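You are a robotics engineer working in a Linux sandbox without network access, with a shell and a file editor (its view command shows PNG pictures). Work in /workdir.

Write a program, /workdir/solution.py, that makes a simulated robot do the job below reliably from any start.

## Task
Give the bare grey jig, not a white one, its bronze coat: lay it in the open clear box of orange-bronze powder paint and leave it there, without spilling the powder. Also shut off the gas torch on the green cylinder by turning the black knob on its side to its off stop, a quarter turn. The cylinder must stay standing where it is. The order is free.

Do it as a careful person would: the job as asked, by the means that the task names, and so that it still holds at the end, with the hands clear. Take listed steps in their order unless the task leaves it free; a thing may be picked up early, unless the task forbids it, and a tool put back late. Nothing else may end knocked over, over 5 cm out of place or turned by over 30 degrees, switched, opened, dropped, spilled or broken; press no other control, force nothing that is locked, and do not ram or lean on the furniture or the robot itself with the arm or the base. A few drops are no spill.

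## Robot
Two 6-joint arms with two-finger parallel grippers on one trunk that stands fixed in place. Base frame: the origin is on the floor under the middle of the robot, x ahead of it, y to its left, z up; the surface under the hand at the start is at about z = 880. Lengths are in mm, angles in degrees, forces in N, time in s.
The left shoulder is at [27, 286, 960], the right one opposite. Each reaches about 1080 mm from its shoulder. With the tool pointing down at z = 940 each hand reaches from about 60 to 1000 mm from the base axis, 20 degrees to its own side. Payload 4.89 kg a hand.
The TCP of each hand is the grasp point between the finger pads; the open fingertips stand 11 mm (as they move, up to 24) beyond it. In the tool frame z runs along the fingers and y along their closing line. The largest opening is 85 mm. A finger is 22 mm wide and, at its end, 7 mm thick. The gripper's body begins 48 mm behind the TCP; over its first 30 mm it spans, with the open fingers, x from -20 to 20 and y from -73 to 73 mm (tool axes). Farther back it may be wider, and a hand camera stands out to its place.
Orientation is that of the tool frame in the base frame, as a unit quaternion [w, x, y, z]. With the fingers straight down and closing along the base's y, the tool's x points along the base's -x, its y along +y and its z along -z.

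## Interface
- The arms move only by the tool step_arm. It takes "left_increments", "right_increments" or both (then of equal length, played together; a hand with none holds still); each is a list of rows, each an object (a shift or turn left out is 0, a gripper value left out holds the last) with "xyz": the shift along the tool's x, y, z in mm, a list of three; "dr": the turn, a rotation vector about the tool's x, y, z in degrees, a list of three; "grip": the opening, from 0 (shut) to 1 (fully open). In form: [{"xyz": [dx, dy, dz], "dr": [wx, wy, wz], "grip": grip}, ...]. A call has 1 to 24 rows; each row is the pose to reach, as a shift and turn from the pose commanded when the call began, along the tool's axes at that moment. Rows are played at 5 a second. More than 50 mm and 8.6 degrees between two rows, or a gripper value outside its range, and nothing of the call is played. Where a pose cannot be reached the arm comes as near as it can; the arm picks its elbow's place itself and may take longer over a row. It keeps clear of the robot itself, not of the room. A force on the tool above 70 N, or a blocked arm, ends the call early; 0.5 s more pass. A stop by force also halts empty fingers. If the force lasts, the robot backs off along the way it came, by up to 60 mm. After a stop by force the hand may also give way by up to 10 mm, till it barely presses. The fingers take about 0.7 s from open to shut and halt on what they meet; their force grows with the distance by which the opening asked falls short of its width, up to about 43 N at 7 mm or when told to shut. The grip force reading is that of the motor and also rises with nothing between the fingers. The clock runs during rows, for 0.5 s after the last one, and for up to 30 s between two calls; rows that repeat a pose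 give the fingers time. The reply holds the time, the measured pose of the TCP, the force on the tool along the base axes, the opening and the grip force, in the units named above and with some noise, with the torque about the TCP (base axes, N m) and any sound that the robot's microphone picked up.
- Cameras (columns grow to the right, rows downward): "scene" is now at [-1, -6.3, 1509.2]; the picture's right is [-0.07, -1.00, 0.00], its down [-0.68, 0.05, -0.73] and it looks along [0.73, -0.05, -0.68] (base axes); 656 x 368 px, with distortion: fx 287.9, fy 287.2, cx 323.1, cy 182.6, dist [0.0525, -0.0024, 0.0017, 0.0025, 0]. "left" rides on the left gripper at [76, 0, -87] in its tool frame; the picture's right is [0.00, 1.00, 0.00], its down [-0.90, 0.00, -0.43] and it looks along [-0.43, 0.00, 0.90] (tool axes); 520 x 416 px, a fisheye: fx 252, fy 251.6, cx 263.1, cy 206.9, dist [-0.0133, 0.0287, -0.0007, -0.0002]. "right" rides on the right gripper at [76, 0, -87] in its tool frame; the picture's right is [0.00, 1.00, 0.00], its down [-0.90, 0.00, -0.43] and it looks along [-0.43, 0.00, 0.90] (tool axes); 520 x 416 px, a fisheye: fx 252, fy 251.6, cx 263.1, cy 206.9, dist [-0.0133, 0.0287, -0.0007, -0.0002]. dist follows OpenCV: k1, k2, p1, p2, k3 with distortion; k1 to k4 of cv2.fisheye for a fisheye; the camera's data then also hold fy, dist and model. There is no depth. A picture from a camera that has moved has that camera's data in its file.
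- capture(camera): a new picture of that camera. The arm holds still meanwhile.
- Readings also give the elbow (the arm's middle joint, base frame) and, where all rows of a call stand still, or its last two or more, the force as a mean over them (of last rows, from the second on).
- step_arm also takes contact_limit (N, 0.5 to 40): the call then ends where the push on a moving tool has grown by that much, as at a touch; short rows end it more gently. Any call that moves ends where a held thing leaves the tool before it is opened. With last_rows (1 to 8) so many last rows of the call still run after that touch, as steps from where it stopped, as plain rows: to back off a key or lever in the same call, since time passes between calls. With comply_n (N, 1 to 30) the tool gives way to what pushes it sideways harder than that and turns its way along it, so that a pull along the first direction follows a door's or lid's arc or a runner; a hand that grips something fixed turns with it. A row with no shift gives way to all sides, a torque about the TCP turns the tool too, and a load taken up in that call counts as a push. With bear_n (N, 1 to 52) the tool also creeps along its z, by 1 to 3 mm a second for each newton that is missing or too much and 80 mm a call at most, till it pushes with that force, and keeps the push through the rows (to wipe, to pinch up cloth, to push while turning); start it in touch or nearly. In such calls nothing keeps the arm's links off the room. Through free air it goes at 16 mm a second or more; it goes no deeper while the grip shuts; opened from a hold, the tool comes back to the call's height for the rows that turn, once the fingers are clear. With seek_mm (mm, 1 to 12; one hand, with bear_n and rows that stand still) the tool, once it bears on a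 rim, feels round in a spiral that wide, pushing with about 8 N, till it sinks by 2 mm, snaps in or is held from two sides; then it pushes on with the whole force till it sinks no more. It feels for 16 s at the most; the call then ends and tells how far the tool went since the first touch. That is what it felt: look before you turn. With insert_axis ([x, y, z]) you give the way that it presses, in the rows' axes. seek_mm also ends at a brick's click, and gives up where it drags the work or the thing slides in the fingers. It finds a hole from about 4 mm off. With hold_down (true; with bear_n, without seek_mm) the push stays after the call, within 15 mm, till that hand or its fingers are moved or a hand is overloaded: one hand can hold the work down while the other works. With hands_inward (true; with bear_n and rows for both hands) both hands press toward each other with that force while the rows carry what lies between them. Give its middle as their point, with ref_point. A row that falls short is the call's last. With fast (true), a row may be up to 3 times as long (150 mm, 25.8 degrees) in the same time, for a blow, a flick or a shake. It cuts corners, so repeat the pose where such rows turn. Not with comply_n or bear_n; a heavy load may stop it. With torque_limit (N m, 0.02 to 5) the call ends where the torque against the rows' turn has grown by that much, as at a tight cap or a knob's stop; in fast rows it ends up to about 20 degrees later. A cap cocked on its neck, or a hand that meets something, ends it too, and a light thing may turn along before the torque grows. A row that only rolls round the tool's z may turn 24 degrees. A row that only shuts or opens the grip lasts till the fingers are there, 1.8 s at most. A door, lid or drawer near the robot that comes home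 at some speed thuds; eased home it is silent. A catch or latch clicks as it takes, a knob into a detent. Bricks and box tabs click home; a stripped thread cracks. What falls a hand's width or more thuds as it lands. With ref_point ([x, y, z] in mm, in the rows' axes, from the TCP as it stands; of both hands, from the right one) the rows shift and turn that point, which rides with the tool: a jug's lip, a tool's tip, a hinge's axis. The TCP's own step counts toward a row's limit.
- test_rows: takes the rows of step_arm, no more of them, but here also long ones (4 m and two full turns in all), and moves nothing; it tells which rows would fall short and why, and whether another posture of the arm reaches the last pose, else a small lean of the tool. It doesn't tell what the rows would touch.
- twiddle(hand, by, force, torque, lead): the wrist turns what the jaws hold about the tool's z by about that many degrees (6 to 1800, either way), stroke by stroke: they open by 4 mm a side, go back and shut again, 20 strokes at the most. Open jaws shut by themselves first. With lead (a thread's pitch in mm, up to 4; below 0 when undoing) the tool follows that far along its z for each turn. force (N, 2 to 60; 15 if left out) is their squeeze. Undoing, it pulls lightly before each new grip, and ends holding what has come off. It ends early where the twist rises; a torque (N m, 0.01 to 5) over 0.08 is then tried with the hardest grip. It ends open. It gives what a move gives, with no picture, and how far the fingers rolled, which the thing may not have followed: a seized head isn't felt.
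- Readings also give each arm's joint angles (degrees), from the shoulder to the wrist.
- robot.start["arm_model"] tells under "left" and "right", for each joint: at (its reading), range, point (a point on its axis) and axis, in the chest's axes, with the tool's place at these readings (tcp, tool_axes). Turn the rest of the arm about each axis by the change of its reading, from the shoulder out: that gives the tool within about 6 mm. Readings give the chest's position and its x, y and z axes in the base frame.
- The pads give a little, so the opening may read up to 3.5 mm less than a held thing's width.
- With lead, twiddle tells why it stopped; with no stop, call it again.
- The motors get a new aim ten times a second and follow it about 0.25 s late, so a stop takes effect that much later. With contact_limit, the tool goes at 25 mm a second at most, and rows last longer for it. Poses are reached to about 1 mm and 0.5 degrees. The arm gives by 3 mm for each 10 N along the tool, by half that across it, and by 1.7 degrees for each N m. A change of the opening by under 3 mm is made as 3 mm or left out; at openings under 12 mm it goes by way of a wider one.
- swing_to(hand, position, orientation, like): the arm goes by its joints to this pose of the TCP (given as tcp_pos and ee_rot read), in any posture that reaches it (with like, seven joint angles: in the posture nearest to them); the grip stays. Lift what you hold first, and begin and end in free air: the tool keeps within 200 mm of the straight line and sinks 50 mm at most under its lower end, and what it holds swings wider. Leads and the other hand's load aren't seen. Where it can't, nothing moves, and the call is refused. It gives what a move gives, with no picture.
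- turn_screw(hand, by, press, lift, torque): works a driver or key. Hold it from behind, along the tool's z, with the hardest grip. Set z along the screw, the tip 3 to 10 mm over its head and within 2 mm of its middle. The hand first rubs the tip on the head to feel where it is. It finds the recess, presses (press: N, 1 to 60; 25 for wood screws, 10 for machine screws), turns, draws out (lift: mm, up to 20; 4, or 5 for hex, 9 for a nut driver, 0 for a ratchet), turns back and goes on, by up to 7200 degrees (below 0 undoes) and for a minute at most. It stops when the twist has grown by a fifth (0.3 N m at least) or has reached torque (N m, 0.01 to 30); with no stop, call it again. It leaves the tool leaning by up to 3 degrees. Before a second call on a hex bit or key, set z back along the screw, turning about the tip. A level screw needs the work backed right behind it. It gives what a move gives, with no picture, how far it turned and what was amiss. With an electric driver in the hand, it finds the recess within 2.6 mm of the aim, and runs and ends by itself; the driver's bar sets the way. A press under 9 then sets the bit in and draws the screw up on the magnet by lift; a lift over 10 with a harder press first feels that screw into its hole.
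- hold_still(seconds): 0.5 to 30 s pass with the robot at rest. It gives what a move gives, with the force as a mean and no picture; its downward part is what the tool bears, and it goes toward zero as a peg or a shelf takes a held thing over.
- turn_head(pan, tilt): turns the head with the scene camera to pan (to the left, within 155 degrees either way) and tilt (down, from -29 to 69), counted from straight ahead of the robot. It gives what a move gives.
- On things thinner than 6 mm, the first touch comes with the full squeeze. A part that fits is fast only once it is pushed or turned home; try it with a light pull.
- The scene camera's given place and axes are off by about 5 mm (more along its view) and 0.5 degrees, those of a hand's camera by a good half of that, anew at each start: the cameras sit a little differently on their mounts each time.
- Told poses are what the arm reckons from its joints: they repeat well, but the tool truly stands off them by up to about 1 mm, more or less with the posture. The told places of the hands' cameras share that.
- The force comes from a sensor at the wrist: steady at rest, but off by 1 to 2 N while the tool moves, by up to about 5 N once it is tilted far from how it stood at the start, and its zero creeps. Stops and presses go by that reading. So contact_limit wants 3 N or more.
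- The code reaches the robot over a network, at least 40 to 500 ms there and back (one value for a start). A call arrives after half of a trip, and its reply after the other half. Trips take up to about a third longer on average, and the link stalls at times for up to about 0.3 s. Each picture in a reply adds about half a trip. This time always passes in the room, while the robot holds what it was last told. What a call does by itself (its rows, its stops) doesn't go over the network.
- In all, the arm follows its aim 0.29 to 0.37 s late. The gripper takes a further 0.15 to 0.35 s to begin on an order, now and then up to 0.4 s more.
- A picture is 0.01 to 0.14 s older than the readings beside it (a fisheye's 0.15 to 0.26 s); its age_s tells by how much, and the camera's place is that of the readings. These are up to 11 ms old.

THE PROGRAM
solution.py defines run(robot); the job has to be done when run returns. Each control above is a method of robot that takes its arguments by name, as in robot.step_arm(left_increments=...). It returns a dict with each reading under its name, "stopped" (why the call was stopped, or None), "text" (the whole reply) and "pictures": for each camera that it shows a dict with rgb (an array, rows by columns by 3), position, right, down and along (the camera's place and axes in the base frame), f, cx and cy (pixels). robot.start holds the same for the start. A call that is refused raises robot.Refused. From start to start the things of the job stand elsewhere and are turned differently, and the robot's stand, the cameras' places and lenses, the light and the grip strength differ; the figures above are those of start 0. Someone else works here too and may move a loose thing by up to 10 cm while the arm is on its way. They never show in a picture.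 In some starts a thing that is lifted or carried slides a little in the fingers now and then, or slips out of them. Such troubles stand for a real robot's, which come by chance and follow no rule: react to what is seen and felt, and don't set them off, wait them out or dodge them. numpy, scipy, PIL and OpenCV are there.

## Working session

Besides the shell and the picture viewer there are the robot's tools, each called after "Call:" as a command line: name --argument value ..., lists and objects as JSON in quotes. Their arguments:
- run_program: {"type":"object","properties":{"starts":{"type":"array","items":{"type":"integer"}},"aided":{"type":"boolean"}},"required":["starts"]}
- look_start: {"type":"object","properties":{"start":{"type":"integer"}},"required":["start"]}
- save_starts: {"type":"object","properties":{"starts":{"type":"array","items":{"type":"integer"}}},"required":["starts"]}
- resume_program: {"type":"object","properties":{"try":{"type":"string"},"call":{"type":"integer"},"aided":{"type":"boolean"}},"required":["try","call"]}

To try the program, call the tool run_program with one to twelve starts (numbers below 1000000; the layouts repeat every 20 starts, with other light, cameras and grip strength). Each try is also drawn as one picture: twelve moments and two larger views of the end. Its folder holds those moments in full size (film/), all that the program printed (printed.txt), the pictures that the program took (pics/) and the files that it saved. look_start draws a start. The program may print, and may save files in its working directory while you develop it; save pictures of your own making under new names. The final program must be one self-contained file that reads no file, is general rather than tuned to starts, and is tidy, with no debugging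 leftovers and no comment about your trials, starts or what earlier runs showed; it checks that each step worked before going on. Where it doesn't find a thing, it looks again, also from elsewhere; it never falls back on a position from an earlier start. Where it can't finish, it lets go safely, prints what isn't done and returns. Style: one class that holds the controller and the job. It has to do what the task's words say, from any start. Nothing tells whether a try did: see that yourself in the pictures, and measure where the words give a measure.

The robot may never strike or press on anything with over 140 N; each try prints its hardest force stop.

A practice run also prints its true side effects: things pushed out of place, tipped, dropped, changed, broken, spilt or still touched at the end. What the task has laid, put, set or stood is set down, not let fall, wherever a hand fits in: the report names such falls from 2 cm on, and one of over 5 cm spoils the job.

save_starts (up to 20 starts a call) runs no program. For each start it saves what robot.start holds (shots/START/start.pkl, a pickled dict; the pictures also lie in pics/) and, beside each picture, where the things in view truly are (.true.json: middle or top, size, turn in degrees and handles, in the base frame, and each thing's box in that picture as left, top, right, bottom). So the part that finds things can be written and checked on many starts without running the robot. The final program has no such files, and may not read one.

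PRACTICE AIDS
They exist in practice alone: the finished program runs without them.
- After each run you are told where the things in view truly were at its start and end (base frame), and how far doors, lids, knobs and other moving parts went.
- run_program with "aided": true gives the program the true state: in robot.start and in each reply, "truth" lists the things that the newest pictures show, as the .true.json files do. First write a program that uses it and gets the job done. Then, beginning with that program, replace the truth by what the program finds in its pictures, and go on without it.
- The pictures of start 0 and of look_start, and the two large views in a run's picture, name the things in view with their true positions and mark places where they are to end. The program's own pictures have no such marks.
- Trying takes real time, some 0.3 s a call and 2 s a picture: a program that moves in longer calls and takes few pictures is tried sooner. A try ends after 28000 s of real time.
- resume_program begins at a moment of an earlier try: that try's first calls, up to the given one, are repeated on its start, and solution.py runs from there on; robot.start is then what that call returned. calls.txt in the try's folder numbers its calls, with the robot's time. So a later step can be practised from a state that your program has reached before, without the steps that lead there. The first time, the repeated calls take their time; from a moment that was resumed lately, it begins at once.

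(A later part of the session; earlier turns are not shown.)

Call:
run_program --starts '[300,301,302,303,304,305,306,307,308,309]'

```text
start 300: the program ran to its end; ended at 163 s after 87 calls; force stops 0; side effects: none; picture: runs/019_start300/film.png
truly, at the start (base frame, mm): bare jig middle [439.0, 129.0, 883.0], turned 62.0 degrees; bronze powder box middle [833.0, 0.0, 896.0], turned -81.0 degrees; gas valve knob middle [761.0, -132.0, 1076.0], turned to 90.0 degrees (shut 0.0, open 180.0); locking forceps middle [694.0, 142.0, 886.0], turned -76.0 degrees; forceps ring handle middle [706.0, 163.0, 885.0], turned to 0.0 degrees (shut 0.0, open 24.0); gas torch middle [769.0, -162.0, 1109.0], turned -75.0 degrees
truly, at the end (base frame, mm): bare jig middle [834.0, 0.0, 893.0], turned 102.0 degrees; bronze powder box middle [833.0, 0.0, 896.0], turned -81.0 degrees; gas valve knob middle [761.0, -131.0, 1076.0], turned to -0.0 degrees (shut 0.0, open 180.0); locking forceps middle [694.0, 142.0, 886.0], turned -76.0 degrees; forceps ring handle middle [706.0, 163.0, 885.0], turned to 0.0 degrees (shut 0.0, open 24.0); jig middle [732.0, 36.0, 889.0], turned -76.0 degrees; bead string middle [685.0, 435.0, 896.0], turned -89.0 degrees; bead string middle [685.0, 431.0, 888.0], turned -89.0 degrees; powder box latch middle [823.0, 65.0, 891.0], turned to 115.0 degrees (shut 0.0, open 115.0); gas torch middle [770.0, -162.0, 1109.0], turned -75.0 degrees
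truly, parts that move: gas valve knob turns from 0 (shut) to 180 (open) degrees: 90 at the start, -0 to 90 on the way, -0 at the end; forceps ring handle turns from 0 (shut) to 24 (open) degrees: 0 at the start, 0 to 0 on the way, 0 at the end; igniter button slides from 0 (shut) to 5 (open) mm: -0 at the start, -0 to -0 on the way, -0 at the end; injector plunger slides from 0 (shut) to 125 (open) mm: -0 at the start, -0 to -0 on the way, -0 at the end; powder box latch turns from 0 (shut) to 115 (open) degrees: 115 at the start, 115 to 115 on the way, 115 at the end; powder box latch turns from 0 (shut) to 115 (open) degrees: 115 at the start, 115 to 115 on the way, 115 at the end; powder box latch turns from 0 (shut) to 115 (open) degrees: 115 at the start, 115 to 115 on the way, 115 at the end; powder box latch turns from 0 (shut) to 115 (open) degrees: -0 at the start, -0 to -0 on the way, -0 at the end
Done: shutting off the torch.
Done: laying the bare jig in the bronze powder.

start 301: the program ran to its end; ended at 184 s after 87 calls; force stops 0; side effects: none; picture: runs/019_start301/film.png
truly, at the start (base frame, mm): bare jig middle [479.0, 175.0, 883.0], turned 173.0 degrees; bronze powder box middle [828.0, 25.0, 896.0], turned 39.0 degrees; gas valve knob middle [761.0, -132.0, 1076.0], turned to 90.0 degrees (shut 0.0, open 180.0); locking forceps middle [694.0, 142.0, 886.0], turned -76.0 degrees
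truly, at the end (base frame, mm): bare jig middle [827.0, 26.0, 889.0], turned -139.0 degrees; bronze powder box middle [828.0, 25.0, 896.0], turned 39.0 degrees; gas valve knob middle [761.0, -132.0, 1076.0], turned to -0.0 degrees (shut 0.0, open 180.0); locking forceps middle [694.0, 142.0, 886.0], turned -76.0 degrees; forceps ring handle middle [706.0, 164.0, 885.0], turned to 0.0 degrees (shut 0.0, open 24.0); jig middle [732.0, 36.0, 889.0], turned -76.0 degrees; powder box latch middle [777.0, -17.0, 891.0], turned to 115.0 degrees (shut 0.0, open 115.0); bead string middle [685.0, 435.0, 896.0], turned -89.0 degrees; bead string middle [685.0, 431.0, 888.0], turned -89.0 degrees; bead string middle [686.0, 444.0, 896.0], turned -89.0 degrees; gas torch middle [769.0, -162.0, 1109.0], turned -75.0 degrees; igniter button middle [762.0, -169.0, 1096.0], slid to -0.0 (shut 0.0, open 5.0)
truly, parts that move: gas valve knob turns from 0 (shut) to 180 (open) degrees: 90 at the start, -0 to 90 on the way, -0 at the end; forceps ring handle turns from 0 (shut) to 24 (open) degrees: 0 at the start, 0 to 0 on the way, 0 at the end; igniter button slides from 0 (shut) to 5 (open) mm: -0 at the start, -0 to -0 on the way, -0 at the end; powder box latch turns from 0 (shut) to 115 (open) degrees: 115 at the start, 115 to 115 on the way, 115 at the end; powder box latch turns from 0 (shut) to 115 (open) degrees: 115 at the start, 115 to 115 on the way, 115 at the end; powder box latch turns from 0 (shut) to 115 (open) degrees: 115 at the start, 115 to 115 on the way, 115 at the end; injector plunger slides from 0 (shut) to 125 (open) mm: -0 at the start, -0 to -0 on the way, -0 at the end; powder box latch turns from 0 (shut) to 115 (open) degrees: -0 at the start, -0 to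 -0 on the way, -0 at the end
Done: shutting off the torch.
Done: laying the bare jig in the bronze powder.

start 302: the program ran to its end; ended at 164 s after 87 calls; force stops 0; side effects: none; picture: runs/019_start302/film.png
truly, at the start (base frame, mm): bare jig middle [476.0, 166.0, 888.0], turned -34.0 degrees; bronze powder box middle [809.0, 109.0, 896.0], turned 83.0 degrees; gas valve knob middle [761.0, -82.0, 1076.0], turned to 90.0 degrees (shut 0.0, open 180.0); igniter button middle [762.0, -119.0, 1096.0], slid to -0.0 (shut 0.0, open 5.0); gas torch middle [769.0, -112.0, 1109.0], turned -75.0 degrees; bronze powder box lid middle [665.0, -180.0, 881.0], turned -70.0 degrees; propane cylinder middle [767.0, -104.0, 963.0], turned -75.0 degrees; teaspoon middle [635.0, -370.0, 887.0], turned -82.0 degrees
truly, at the end (base frame, mm): bare jig middle [807.0, 112.0, 893.0], turned -94.0 degrees; bronze powder box middle [809.0, 109.0, 896.0], turned 83.0 degrees; gas valve knob middle [761.0, -81.0, 1076.0], turned to -0.0 degrees (shut 0.0, open 180.0); locking forceps middle [694.0, 192.0, 886.0], turned -76.0 degrees; forceps ring handle middle [706.0, 214.0, 885.0], turned to 0.0 degrees (shut 0.0, open 24.0); jig middle [732.0, 86.0, 889.0], turned -76.0 degrees; gas torch middle [769.0, -112.0, 1109.0], turned -75.0 degrees; igniter button middle [762.0, -119.0, 1096.0], slid to -0.0 (shut 0.0, open 5.0); powder box latch middle [801.0, 43.0, 891.0], turned to 115.0 degrees (shut 0.0, open 115.0); powder box latch middle [817.0, 175.0, 891.0], turned to 115.0 degrees (shut 0.0, open 115.0); propane cylinder middle [767.0, -104.0, 963.0], turned -75.0 degrees
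truly, parts that move: gas valve knob turns from 0 (shut) to 180 (open) degrees: 90 at the start, -0 to 90.1 on the way, -0 at the end; igniter button slides from 0 (shut) to 5 (open) mm: -0 at the start, -0 to -0 on the way, -0 at the end; forceps ring handle turns from 0 (shut) to 24 (open) degrees: 0 at the start, 0 to 0 on the way, 0 at the end; powder box latch turns from 0 (shut) to 115 (open) degrees: 115 at the start, -0 to 115 on the way, -0 at the end; injector plunger slides from 0 (shut) to 125 (open) mm: -0 at the start, -0 to -0 on the way, -0 at the end; powder box latch turns from 0 (shut) to 115 (open) degrees: 115 at the start, 115 to 115 on the way, 115 at the end; powder box latch turns from 0 (shut) to 115 (open) degrees: 115 at the start, 115 to 115 on the way, 115 at the end; powder box latch turns from 0 (shut) to 115 (open) degrees: -0 at the start, -0 to -0 on the way, -0 at the end
Done: shutting off the torch.
Done: laying the bare jig in the bronze powder.

start 303: the program ran to its end; ended at 183 s after 88 calls; force stops 0; side effects: none; picture: runs/019_start303/film.png
truly, at the start (base frame, mm): bare jig middle [549.0, 23.0, 888.0], turned -110.0 degrees; bronze powder box middle [818.0, 118.0, 896.0], turned 76.0 degrees; gas valve knob middle [761.0, -32.0, 1076.0], turned to 90.0 degrees (shut 0.0, open 180.0); igniter button middle [762.0, -69.0, 1096.0], slid to -0.0 (shut 0.0, open 5.0); gas torch middle [769.0, -62.0, 1109.0], turned -75.0 degrees; bronze powder box lid middle [665.0, -130.0, 881.0], turned -70.0 degrees; propane cylinder middle [766.0, -54.0, 963.0], turned -75.0 degrees; teaspoon middle [635.0, -320.0, 887.0], turned -82.0 degrees; jig middle [682.0, -300.0, 887.0], turned -85.0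 degrees
truly, at the end (base frame, mm): bare jig middle [818.0, 119.0, 893.0], turned 73.0 degrees; bronze powder box middle [818.0, 118.0, 896.0], turned 76.0 degrees; gas valve knob middle [761.0, -31.0, 1076.0], turned to -0.0 degrees (shut 0.0, open 180.0); locking forceps middle [694.0, 242.0, 886.0], turned -76.0 degrees; forceps ring handle middle [706.0, 263.0, 885.0], turned to 0.0 degrees (shut 0.0, open 24.0); jig middle [732.0, 136.0, 889.0], turned -76.0 degrees; gas torch middle [770.0, -62.0, 1109.0], turned -75.0 degrees; propane cylinder middle [767.0, -54.0, 963.0], turned -75.0 degrees; bronze powder box lid middle [665.0, -130.0, 881.0], turned -70.0 degrees; powder box latch middle [802.0, 54.0, 891.0], turned to 115.0 degrees (shut 0.0, open 115.0); powder box latch middle [834.0, 182.0, 891.0], turned to 115.0 degrees (shut 0.0, open 115.0)
truly, parts that move: gas valve knob turns from 0 (shut) to 180 (open) degrees: 90 at the start, -0 to 90 on the way, -0 at the end; igniter button slides from 0 (shut) to 5 (open) mm: -0 at the start, -0 to -0 on the way, -0 at the end; forceps ring handle turns from 0 (shut) to 24 (open) degrees: 0 at the start, 0 to 0 on the way, 0 at the end; powder box latch turns from 0 (shut) to 115 (open) degrees: 115 at the start, -0 to 115 on the way, 115 at the end; powder box latch turns from 0 (shut) to 115 (open) degrees: 115 at the start, 115 to 115 on the way, 115 at the end; powder box latch turns from 0 (shut) to 115 (open) degrees: 115 at the start, 115 to 115 on the way, 115 at the end; injector plunger slides from 0 (shut) to 125 (open) mm: -0 at the start, -0 to -0 on the way, -0 at the end; powder box latch turns from 0 (shut) to 115 (open) degrees: -0 at the start, -0 to -0 on the way, -0 at the end
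Done: shutting off the torch.
Done: laying the bare jig in the bronze powder.

start 304: the program ran to its end; ended at 153 s after 87 calls; force stops 0; side effects: none; picture: runs/019_start304/film.png
truly, at the start (base frame, mm): bare jig middle [356.0, 37.0, 883.0], turned -104.0 degrees; bronze powder box middle [759.0, 201.0, 896.0], turned -4.0 degrees; gas valve knob middle [711.0, -32.0, 1076.0], turned to 90.0 degrees (shut 0.0, open 180.0); igniter button middle [712.0, -69.0, 1096.0], slid to -0.0 (shut 0.0, open 5.0); gas torch middle [719.0, -62.0, 1109.0], turned -75.0 degrees; bronze powder box lid middle [615.0, -130.0, 881.0], turned -70.0 degrees; propane cylinder middle [717.0, -54.0, 963.0], turned -75.0 degrees; teaspoon middle [585.0, -320.0, 887.0], turned -82.0 degrees; jig middle [632.0, -300.0, 887.0], turned -85.0 degrees; jig middle [663.0, -298.0, 887.0], turned -89.0 degrees; jig tray middle [670.0, -335.0, 887.0], turned -86.0 degrees; jig middle [639.0, -367.0, 887.0], turned -81.0 degrees
truly, at the end (base frame, mm): bare jig middle [758.0, 204.0, 889.0], turned 178.0 degrees; bronze powder box middle [759.0, 201.0, 896.0], turned -4.0 degrees; gas valve knob middle [711.0, -31.0, 1076.0], turned to -0.0 degrees (shut 0.0, open 180.0); locking forceps middle [644.0, 242.0, 886.0], turned -76.0 degrees; forceps ring handle middle [656.0, 264.0, 885.0], turned to 0.0 degrees (shut 0.0, open 24.0); jig middle [682.0, 136.0, 889.0], turned -76.0 degrees; powder box latch middle [693.0, 206.0, 891.0], turned to 115.0 degrees (shut 0.0, open 115.0); gas torch middle [719.0, -62.0, 1109.0], turned -75.0 degrees; propane cylinder middle [717.0, -54.0, 963.0], turned -75.0 degrees; bronze powder box lid middle [615.0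, -130.0, 881.0], turned -70.0 degrees; powder box latch middle [825.0, 196.0, 891.0], turned to 115.0 degrees (shut 0.0, open 115.0); powder box latch middle [820.0, 273.0, 902.0], turned to -0.0 degrees (shut 0.0, open 115.0); pearl white powder box lid middle [816.0, 323.0, 903.0], turned -86.0 degrees
truly, parts that move: gas valve knob turns from 0 (shut) to 180 (open) degrees: 90 at the start, -0 to 90 on the way, -0 at the end; igniter button slides from 0 (shut) to 5 (open) mm: -0 at the start, -0 to -0 on the way, -0 at the end; forceps ring handle turns from 0 (shut) to 24 (open) degrees: 0 at the start, 0 to 0 on the way, 0 at the end; powder box latch turns from 0 (shut) to 115 (open) degrees: 115 at the start, 115 to 115 on the way, 115 at the end; powder box latch turns from 0 (shut) to 115 (open) degrees: 115 at the start, 115 to 115 on the way, 115 at the end; powder box latch turns from 0 (shut) to 115 (open) degrees: -0 at the start, -0 to -0 on the way, -0 at the end; injector plunger slides from 0 (shut) to 125 (open) mm: -0 at the start, -0 to -0 on the way, -0 at the end; powder box latch turns from 0 (shut) to 115 (open) degrees: 115 at the start, 115 to 115 on the way, 115 at the end
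Done: shutting off the torch.
Done: laying the bare jig in the bronze powder.

start 305: the program ran to its end; ended at 160 s after 87 calls; force stops 0; side effects: none; picture: runs/019_start305/film.png
truly, at the start (base frame, mm): bare jig middle [455.0, 169.0, 888.0], turned -45.0 degrees; bronze powder box middle [822.0, 189.0, 896.0], turned -118.0 degrees; gas valve knob middle [761.0, -32.0, 1076.0], turned to 90.0 degrees (shut 0.0, open 180.0); locking forceps middle [694.0, 242.0, 886.0], turned -76.0 degrees; forceps ring handle middle [706.0, 263.0, 885.0], turned to 0.0 degrees (shut 0.0, open 24.0); bead string middle [685.0, 535.0, 896.0], turned -89.0 degrees; igniter button middle [762.0, -69.0, 1096.0], slid to -0.0 (shut 0.0, open 5.0); bead string middle [685.0, 531.0, 888.0], turned -89.0 degrees; bead string middle [686.0, 544.0, 896.0], turned -89.0 degrees; gas torch middle [769.0, -62.0, 1109.0], turned -75.0 degrees; bead string middle [746.0, 536.0, 896.0], turned -89.0 degrees; microwave door middle [817.0, 597.0, 1026.0], turned to 0.0 degrees (shut 0.0, open 100.0); skirt collar pack middle [685.0, 596.0, 897.0], turned -89.0 degrees
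truly, at the end (base frame, mm): bare jig middle [822.0, 187.0, 893.0], turned 61.0 degrees; bronze powder box middle [822.0, 189.0, 896.0], turned -118.0 degrees; gas valve knob middle [761.0, -32.0, 1076.0], turned to -0.0 degrees (shut 0.0, open 180.0); locking forceps middle [694.0, 242.0, 886.0], turned -76.0 degrees; forceps ring handle middle [706.0, 263.0, 885.0], turned to 0.0 degrees (shut 0.0, open 24.0); jig middle [732.0, 136.0, 889.0], turned -76.0 degrees; gas torch middle [770.0, -62.0, 1109.0], turned -74.0 degrees; powder box latch middle [791.0, 130.0, 891.0], turned to 115.0 degrees (shut 0.0, open 115.0); propane cylinder middle [767.0, -54.0, 963.0], turned -74.0 degrees; bronze powder box lid middle [665.0, -130.0, 881.0], turned -70.0 degrees
truly, parts that move: gas valve knob turns from 0 (shut) to 180 (open) degrees: 90 at the start, -0 to 90 on the way, -0 at the end; forceps ring handle turns from 0 (shut) to 24 (open) degrees: 0 at the start, 0 to 0 on the way, 0 at the end; igniter button slides from 0 (shut) to 5 (open) mm: -0 at the start, -0 to -0 on the way, -0 at the end; microwave door turns from 0 (shut) to 100 (open) degrees: 0 at the start, 0 to 0 on the way, 0 at the end; powder box latch turns from 0 (shut) to 115 (open) degrees: 115 at the start, -0 to 115 on the way, 115 at the end; powder box latch turns from 0 (shut) to 115 (open) degrees: 115 at the start, 115 to 115 on the way, 115 at the end; powder box latch turns from 0 (shut) to 115 (open) degrees: 115 at the start, 115 to 115 on the way, 115 at the end; injector plunger slides from 0 (shut) to 125 (open) mm: -0 at the start, -0 to -0 on the way, -0 at the end
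Done: shutting off the torch.
Done: laying the bare jig in the bronze powder.

start 306: the program ran to its end; ended at 163 s after 87 calls; force stops 0; side effects: none; picture: runs/019_start306/film.png
truly, at the start (base frame, mm): bare jig middle [455.0, -82.0, 888.0], turned -106.0 degrees; bronze powder box middle [829.0, -4.0, 896.0], turned 17.0 degrees; gas valve knob middle [761.0, -132.0, 1076.0], turned to 90.0 degrees (shut 0.0, open 180.0); locking forceps middle [694.0, 142.0, 886.0], turned -76.0 degrees; forceps ring handle middle [706.0, 164.0, 885.0], turned to 0.0 degrees (shut 0.0, open 24.0); bead string middle [685.0, 435.0, 896.0], turned -89.0 degrees; bead string middle [685.0, 431.0, 888.0], turned -89.0 degrees; bead string middle [686.0, 444.0, 896.0], turned -89.0 degrees; microwave door middle [817.0, 497.0, 1026.0], turned to 0.0 degrees (shut 0.0, open 100.0)
truly, at the end (base frame, mm): bare jig middle [826.0, -3.0, 893.0], turned -167.0 degrees; bronze powder box middle [829.0, -4.0, 896.0], turned 17.0 degrees; gas valve knob middle [761.0, -132.0, 1076.0], turned to -0.0 degrees (shut 0.0, open 180.0); locking forceps middle [694.0, 142.0, 886.0], turned -76.0 degrees; forceps ring handle middle [706.0, 164.0, 885.0], turned to 0.0 degrees (shut 0.0, open 24.0); jig middle [732.0, 36.0, 889.0], turned -76.0 degrees; powder box latch middle [766.0, -23.0, 891.0], turned to 115.0 degrees (shut 0.0, open 115.0); bead string middle [685.0, 435.0, 896.0], turned -89.0 degrees; bead string middle [685.0, 431.0, 888.0], turned -89.0 degrees; bead string middle [686.0, 444.0, 896.0], turned -89.0 degrees; gas torch middle [769.0, -162.0, 1109.0], turned -75.0 degrees; igniter button middle [762.0, -169.0, 1096.0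], slid to -0.0 (shut 0.0, open 5.0)
truly, parts that move: gas valve knob turns from 0 (shut) to 180 (open) degrees: 90 at the start, -0 to 90 on the way, -0 at the end; forceps ring handle turns from 0 (shut) to 24 (open) degrees: 0 at the start, 0 to 0 on the way, 0 at the end; microwave door turns from 0 (shut) to 100 (open) degrees: 0 at the start, 0 to 0 on the way, 0 at the end; igniter button slides from 0 (shut) to 5 (open) mm: -0 at the start, -0 to -0 on the way, -0 at the end; powder box latch turns from 0 (shut) to 115 (open) degrees: 115 at the start, 115 to 115 on the way, 115 at the end; powder box latch turns from 0 (shut) to 115 (open) degrees: 115 at the start, 115 to 115 on the way, 115 at the end; powder box latch turns from 0 (shut) to 115 (open) degrees: 115 at the start, 115 to 115 on the way, 115 at the end; injector plunger slides from 0 (shut) to 125 (open) mm: -0 at the start, -0 to -0 on the way, -0 at the end
Done: shutting off the torch.
Done: laying the bare jig in the bronze powder.

start 307: the program ran to its end; ended at 167 s after 87 calls; force stops 0; side effects: none; picture: runs/019_start307/film.png
truly, at the start (base frame, mm): bare jig middle [460.0, -67.0, 883.0], turned 122.0 degrees; bronze powder box middle [802.0, 85.0, 896.0], turned -84.0 degrees; gas valve knob middle [761.0, -32.0, 1076.0], turned to 90.0 degrees (shut 0.0, open 180.0); gas torch middle [769.0, -62.0, 1109.0], turned -75.0 degrees
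truly, at the end (base frame, mm): bare jig middle [800.0, 85.0, 889.0], turned 98.0 degrees; bronze powder box middle [802.0, 85.0, 896.0], turned -84.0 degrees; gas valve knob middle [760.0, -31.0, 1076.0], turned to -0.0 degrees (shut 0.0, open 180.0); locking forceps middle [694.0, 242.0, 886.0], turned -76.0 degrees; forceps ring handle middle [706.0, 263.0, 885.0], turned to 0.0 degrees (shut 0.0, open 24.0); jig middle [732.0, 136.0, 889.0], turned -76.0 degrees; gas torch middle [769.0, -62.0, 1109.0], turned -75.0 degrees; propane cylinder middle [766.0, -54.0, 963.0], turned -75.0 degrees; powder box latch middle [795.0, 151.0, 891.0], turned to 115.0 degrees (shut 0.0, open 115.0); bronze powder box lid middle [665.0, -130.0, 881.0], turned -70.0 degrees; powder box latch middle [810.0, 20.0, 891.0], turned to 115.0 degrees (shut 0.0, open 115.0)
truly, parts that move: gas valve knob turns from 0 (shut) to 180 (open) degrees: 90 at the start, -0 to 90 on the way, -0 at the end; forceps ring handle turns from 0 (shut) to 24 (open) degrees: 0 at the start, 0 to 0 on the way, 0 at the end; igniter button slides from 0 (shut) to 5 (open) mm: -0 at the start, -0 to -0 on the way, -0 at the end; powder box latch turns from 0 (shut) to 115 (open) degrees: 115 at the start, -0 to 115 on the way, 115 at the end; powder box latch turns from 0 (shut) to 115 (open) degrees: 115 at the start, 115 to 115 on the way, 115 at the end; powder box latch turns from 0 (shut) to 115 (open) degrees: -0 at the start, -0 to -0 on the way, -0 at the end; powder box latch turns from 0 (shut) to 115 (open) degrees: 115 at the start, 115 to 115 on the way, 115 at the end; injector plunger slides from 0 (shut) to 125 (open) mm: -0 at the start, -0 to -0 on the way, -0 at the end
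Done: shutting off the torch.
Done: laying the bare jig in the bronze powder.

start 308: the program ran to its end; ended at 165 s after 88 calls; force stops 0; side effects: none; picture: runs/019_start308/film.png
truly, at the start (base frame, mm): bare jig middle [589.0, -92.0, 888.0], turned -77.0 degrees; bronze powder box middle [833.0, 143.0, 896.0], turned 58.0 degrees; gas valve knob middle [761.0, -82.0, 1076.0], turned to 90.0 degrees (shut 0.0, open 180.0); gas torch middle [769.0, -112.0, 1109.0], turned -75.0 degrees
truly, at the end (base frame, mm): bare jig middle [834.0, 142.0, 893.0], turned 61.0 degrees; bronze powder box middle [833.0, 143.0, 896.0], turned 58.0 degrees; gas valve knob middle [761.0, -81.0, 1076.0], turned to -0.0 degrees (shut 0.0, open 180.0); locking forceps middle [694.0, 192.0, 886.0], turned -76.0 degrees; forceps ring handle middle [706.0, 214.0, 885.0], turned to 0.0 degrees (shut 0.0, open 24.0); jig middle [732.0, 86.0, 889.0], turned -76.0 degrees; gas torch middle [770.0, -112.0, 1109.0], turned -76.0 degrees; powder box latch middle [798.0, 87.0, 891.0], turned to 115.0 degrees (shut 0.0, open 115.0); propane cylinder middle [767.0, -103.0, 963.0], turned -76.0 degrees
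truly, parts that move: gas valve knob turns from 0 (shut) to 180 (open) degrees: 90 at the start, -0 to 90 on the way, -0 at the end; forceps ring handle turns from 0 (shut) to 24 (open) degrees: 0 at the start, 0 to 0 on the way, 0 at the end; igniter button slides from 0 (shut) to 5 (open) mm: -0 at the start, -0 to -0 on the way, -0 at the end; powder box latch turns from 0 (shut) to 115 (open) degrees: 115 at the start, 115 to 115 on the way, 115 at the end; injector plunger slides from 0 (shut) to 125 (open) mm: -0 at the start, -0 to -0 on the way, -0 at the end; powder box latch turns from 0 (shut) to 115 (open) degrees: 115 at the start, 115 to 115 on the way, 115 at the end; powder box latch turns from 0 (shut) to 115 (open) degrees: 115 at the start, 115 to 115 on the way, 115 at the end; powder box latch turns from 0 (shut) to 115 (open) degrees: -0 at the start, -0 to -0 on the way, -0 at the end
Done: shutting off the torch.
Done: laying the bare jig in the bronze powder.

start 309: the program ran to its end; ended at 160 s after 88 calls; force stops 0; side effects: none; picture: runs/019_start309/film.png
truly, at the start (base frame, mm): bare jig middle [501.0, -59.0, 883.0], turned -55.0 degrees; bronze powder box middle [652.0, 58.0, 896.0], turned -158.0 degrees; gas valve knob middle [811.0, -32.0, 1076.0], turned to 90.0 degrees (shut 0.0, open 180.0); locking forceps middle [744.0, 242.0, 886.0], turned -76.0 degrees; forceps ring handle middle [756.0, 264.0, 885.0], turned to 0.0 degrees (shut 0.0, open 24.0); jig middle [782.0, 136.0, 889.0], turned -76.0 degrees; bead string middle [735.0, 535.0, 896.0], turned -89.0 degrees; bead string middle [735.0, 531.0, 888.0], turned -89.0 degrees; bead string middle [736.0, 544.0, 896.0], turned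 -89.0 degrees; gas torch middle [819.0, -62.0, 1109.0], turned -75.0 degrees
truly, at the end (base frame, mm): bare jig middle [648.0, 55.0, 894.0], turned 14.0 degrees; bronze powder box middle [652.0, 58.0, 896.0], turned -158.0 degrees; gas valve knob middle [811.0, -32.0, 1076.0], turned to -0.0 degrees (shut 0.0, open 180.0); powder box latch middle [591.0, 34.0, 891.0], turned to 115.0 degrees (shut 0.0, open 115.0); powder box latch middle [713.0, 82.0, 891.0], turned to 115.0 degrees (shut 0.0, open 115.0); locking forceps middle [744.0, 242.0, 886.0], turned -76.0 degrees; forceps ring handle middle [756.0, 264.0, 885.0], turned to 0.0 degrees (shut 0.0, open 24.0); jig middle [782.0, 136.0, 889.0], turned -76.0 degrees; gas torch middle [820.0, -62.0, 1109.0], turned -75.0 degrees; igniter button middle [812.0, -69.0, 1096.0], slid to -0.0 (shut 0.0, open 5.0); propane cylinder middle [817.0, -54.0, 963.0], turned -75.0 degrees; bronze powder box lid middle [715.0, -130.0, 881.0], turned -70.0 degrees
truly, parts that move: gas valve knob turns from 0 (shut) to 180 (open) degrees: 90 at the start, -0 to 90.1 on the way, -0 at the end; forceps ring handle turns from 0 (shut) to 24 (open) degrees: 0 at the start, 0 to 0 on the way, 0 at the end; igniter button slides from 0 (shut) to 5 (open) mm: -0 at the start, -0 to -0 on the way, -0 at the end; powder box latch turns from 0 (shut) to 115 (open) degrees: 115 at the start, 115 to 115 on the way, 115 at the end; injector plunger slides from 0 (shut) to 125 (open) mm: -0 at the start, -0 to -0 on the way, -0 at the end; powder box latch turns from 0 (shut) to 115 (open) degrees: 115 at the start, 115 to 115 on the way, 115 at the end; powder box latch turns from 0 (shut) to 115 (open) degrees: 115 at the start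, 115 to 115 on the way, 115 at the end
Done: shutting off the torch.
Done: laying the bare jig in the bronze powder.
```

View /workdir/runs/019_start302/film.png

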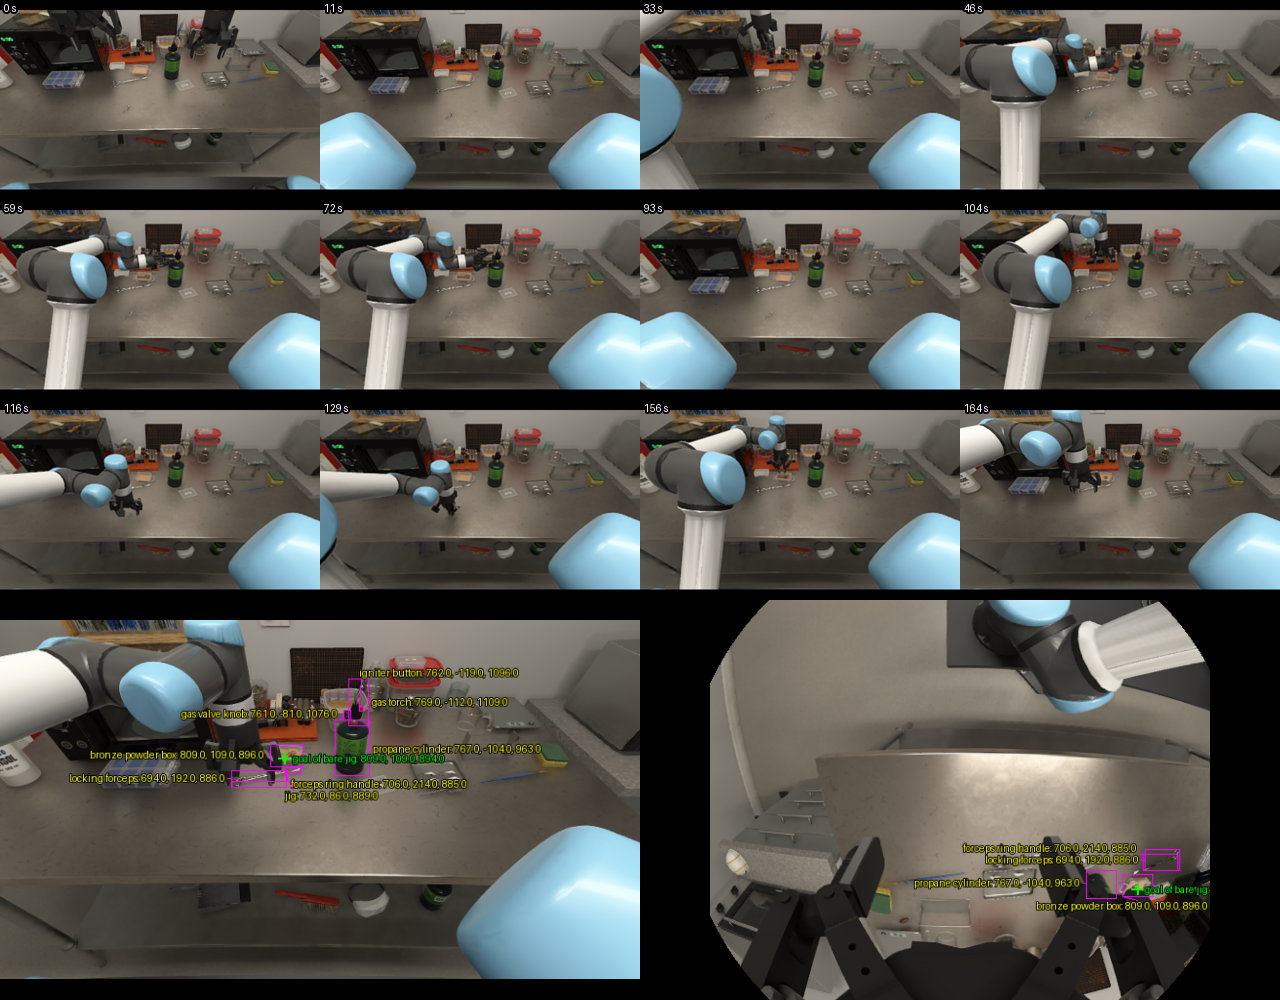

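```bash
cd /workdir; ls runs/019_start302 runs/019_start302/pics runs/019_start302/film | head -90
```

```text
runs/019_start302:
calls.txt
film
film.png
pics
printed.txt
solution.py

runs/019_start302/film:
00_0s.png
01_11s.png
02_33s.png
03_46s.png
04_59s.png
05_72s.png
06_93s.png
07_104s.png
08_116s.png
09_129s.png
10_156s.png
11_164s.png

runs/019_start302/pics:
000_left.json
000_left.png
000_right.json
000_right.png
000_scene.json
000_scene.png
007_scene.json
007_scene.png
013_left.json
013_left.png
017_left.json
017_left.png
025_left.json
025_left.png
030_left.json
030_left.png
034_left.json
034_left.png
052_left.json
052_left.png
063_scene.json
063_scene.png
068_left.json
068_left.png
072_left.json
072_left.png
076_left.json
076_left.png
081_left.json
081_left.png
096_left.json
096_left.png
106_left.json
106_left.png
```

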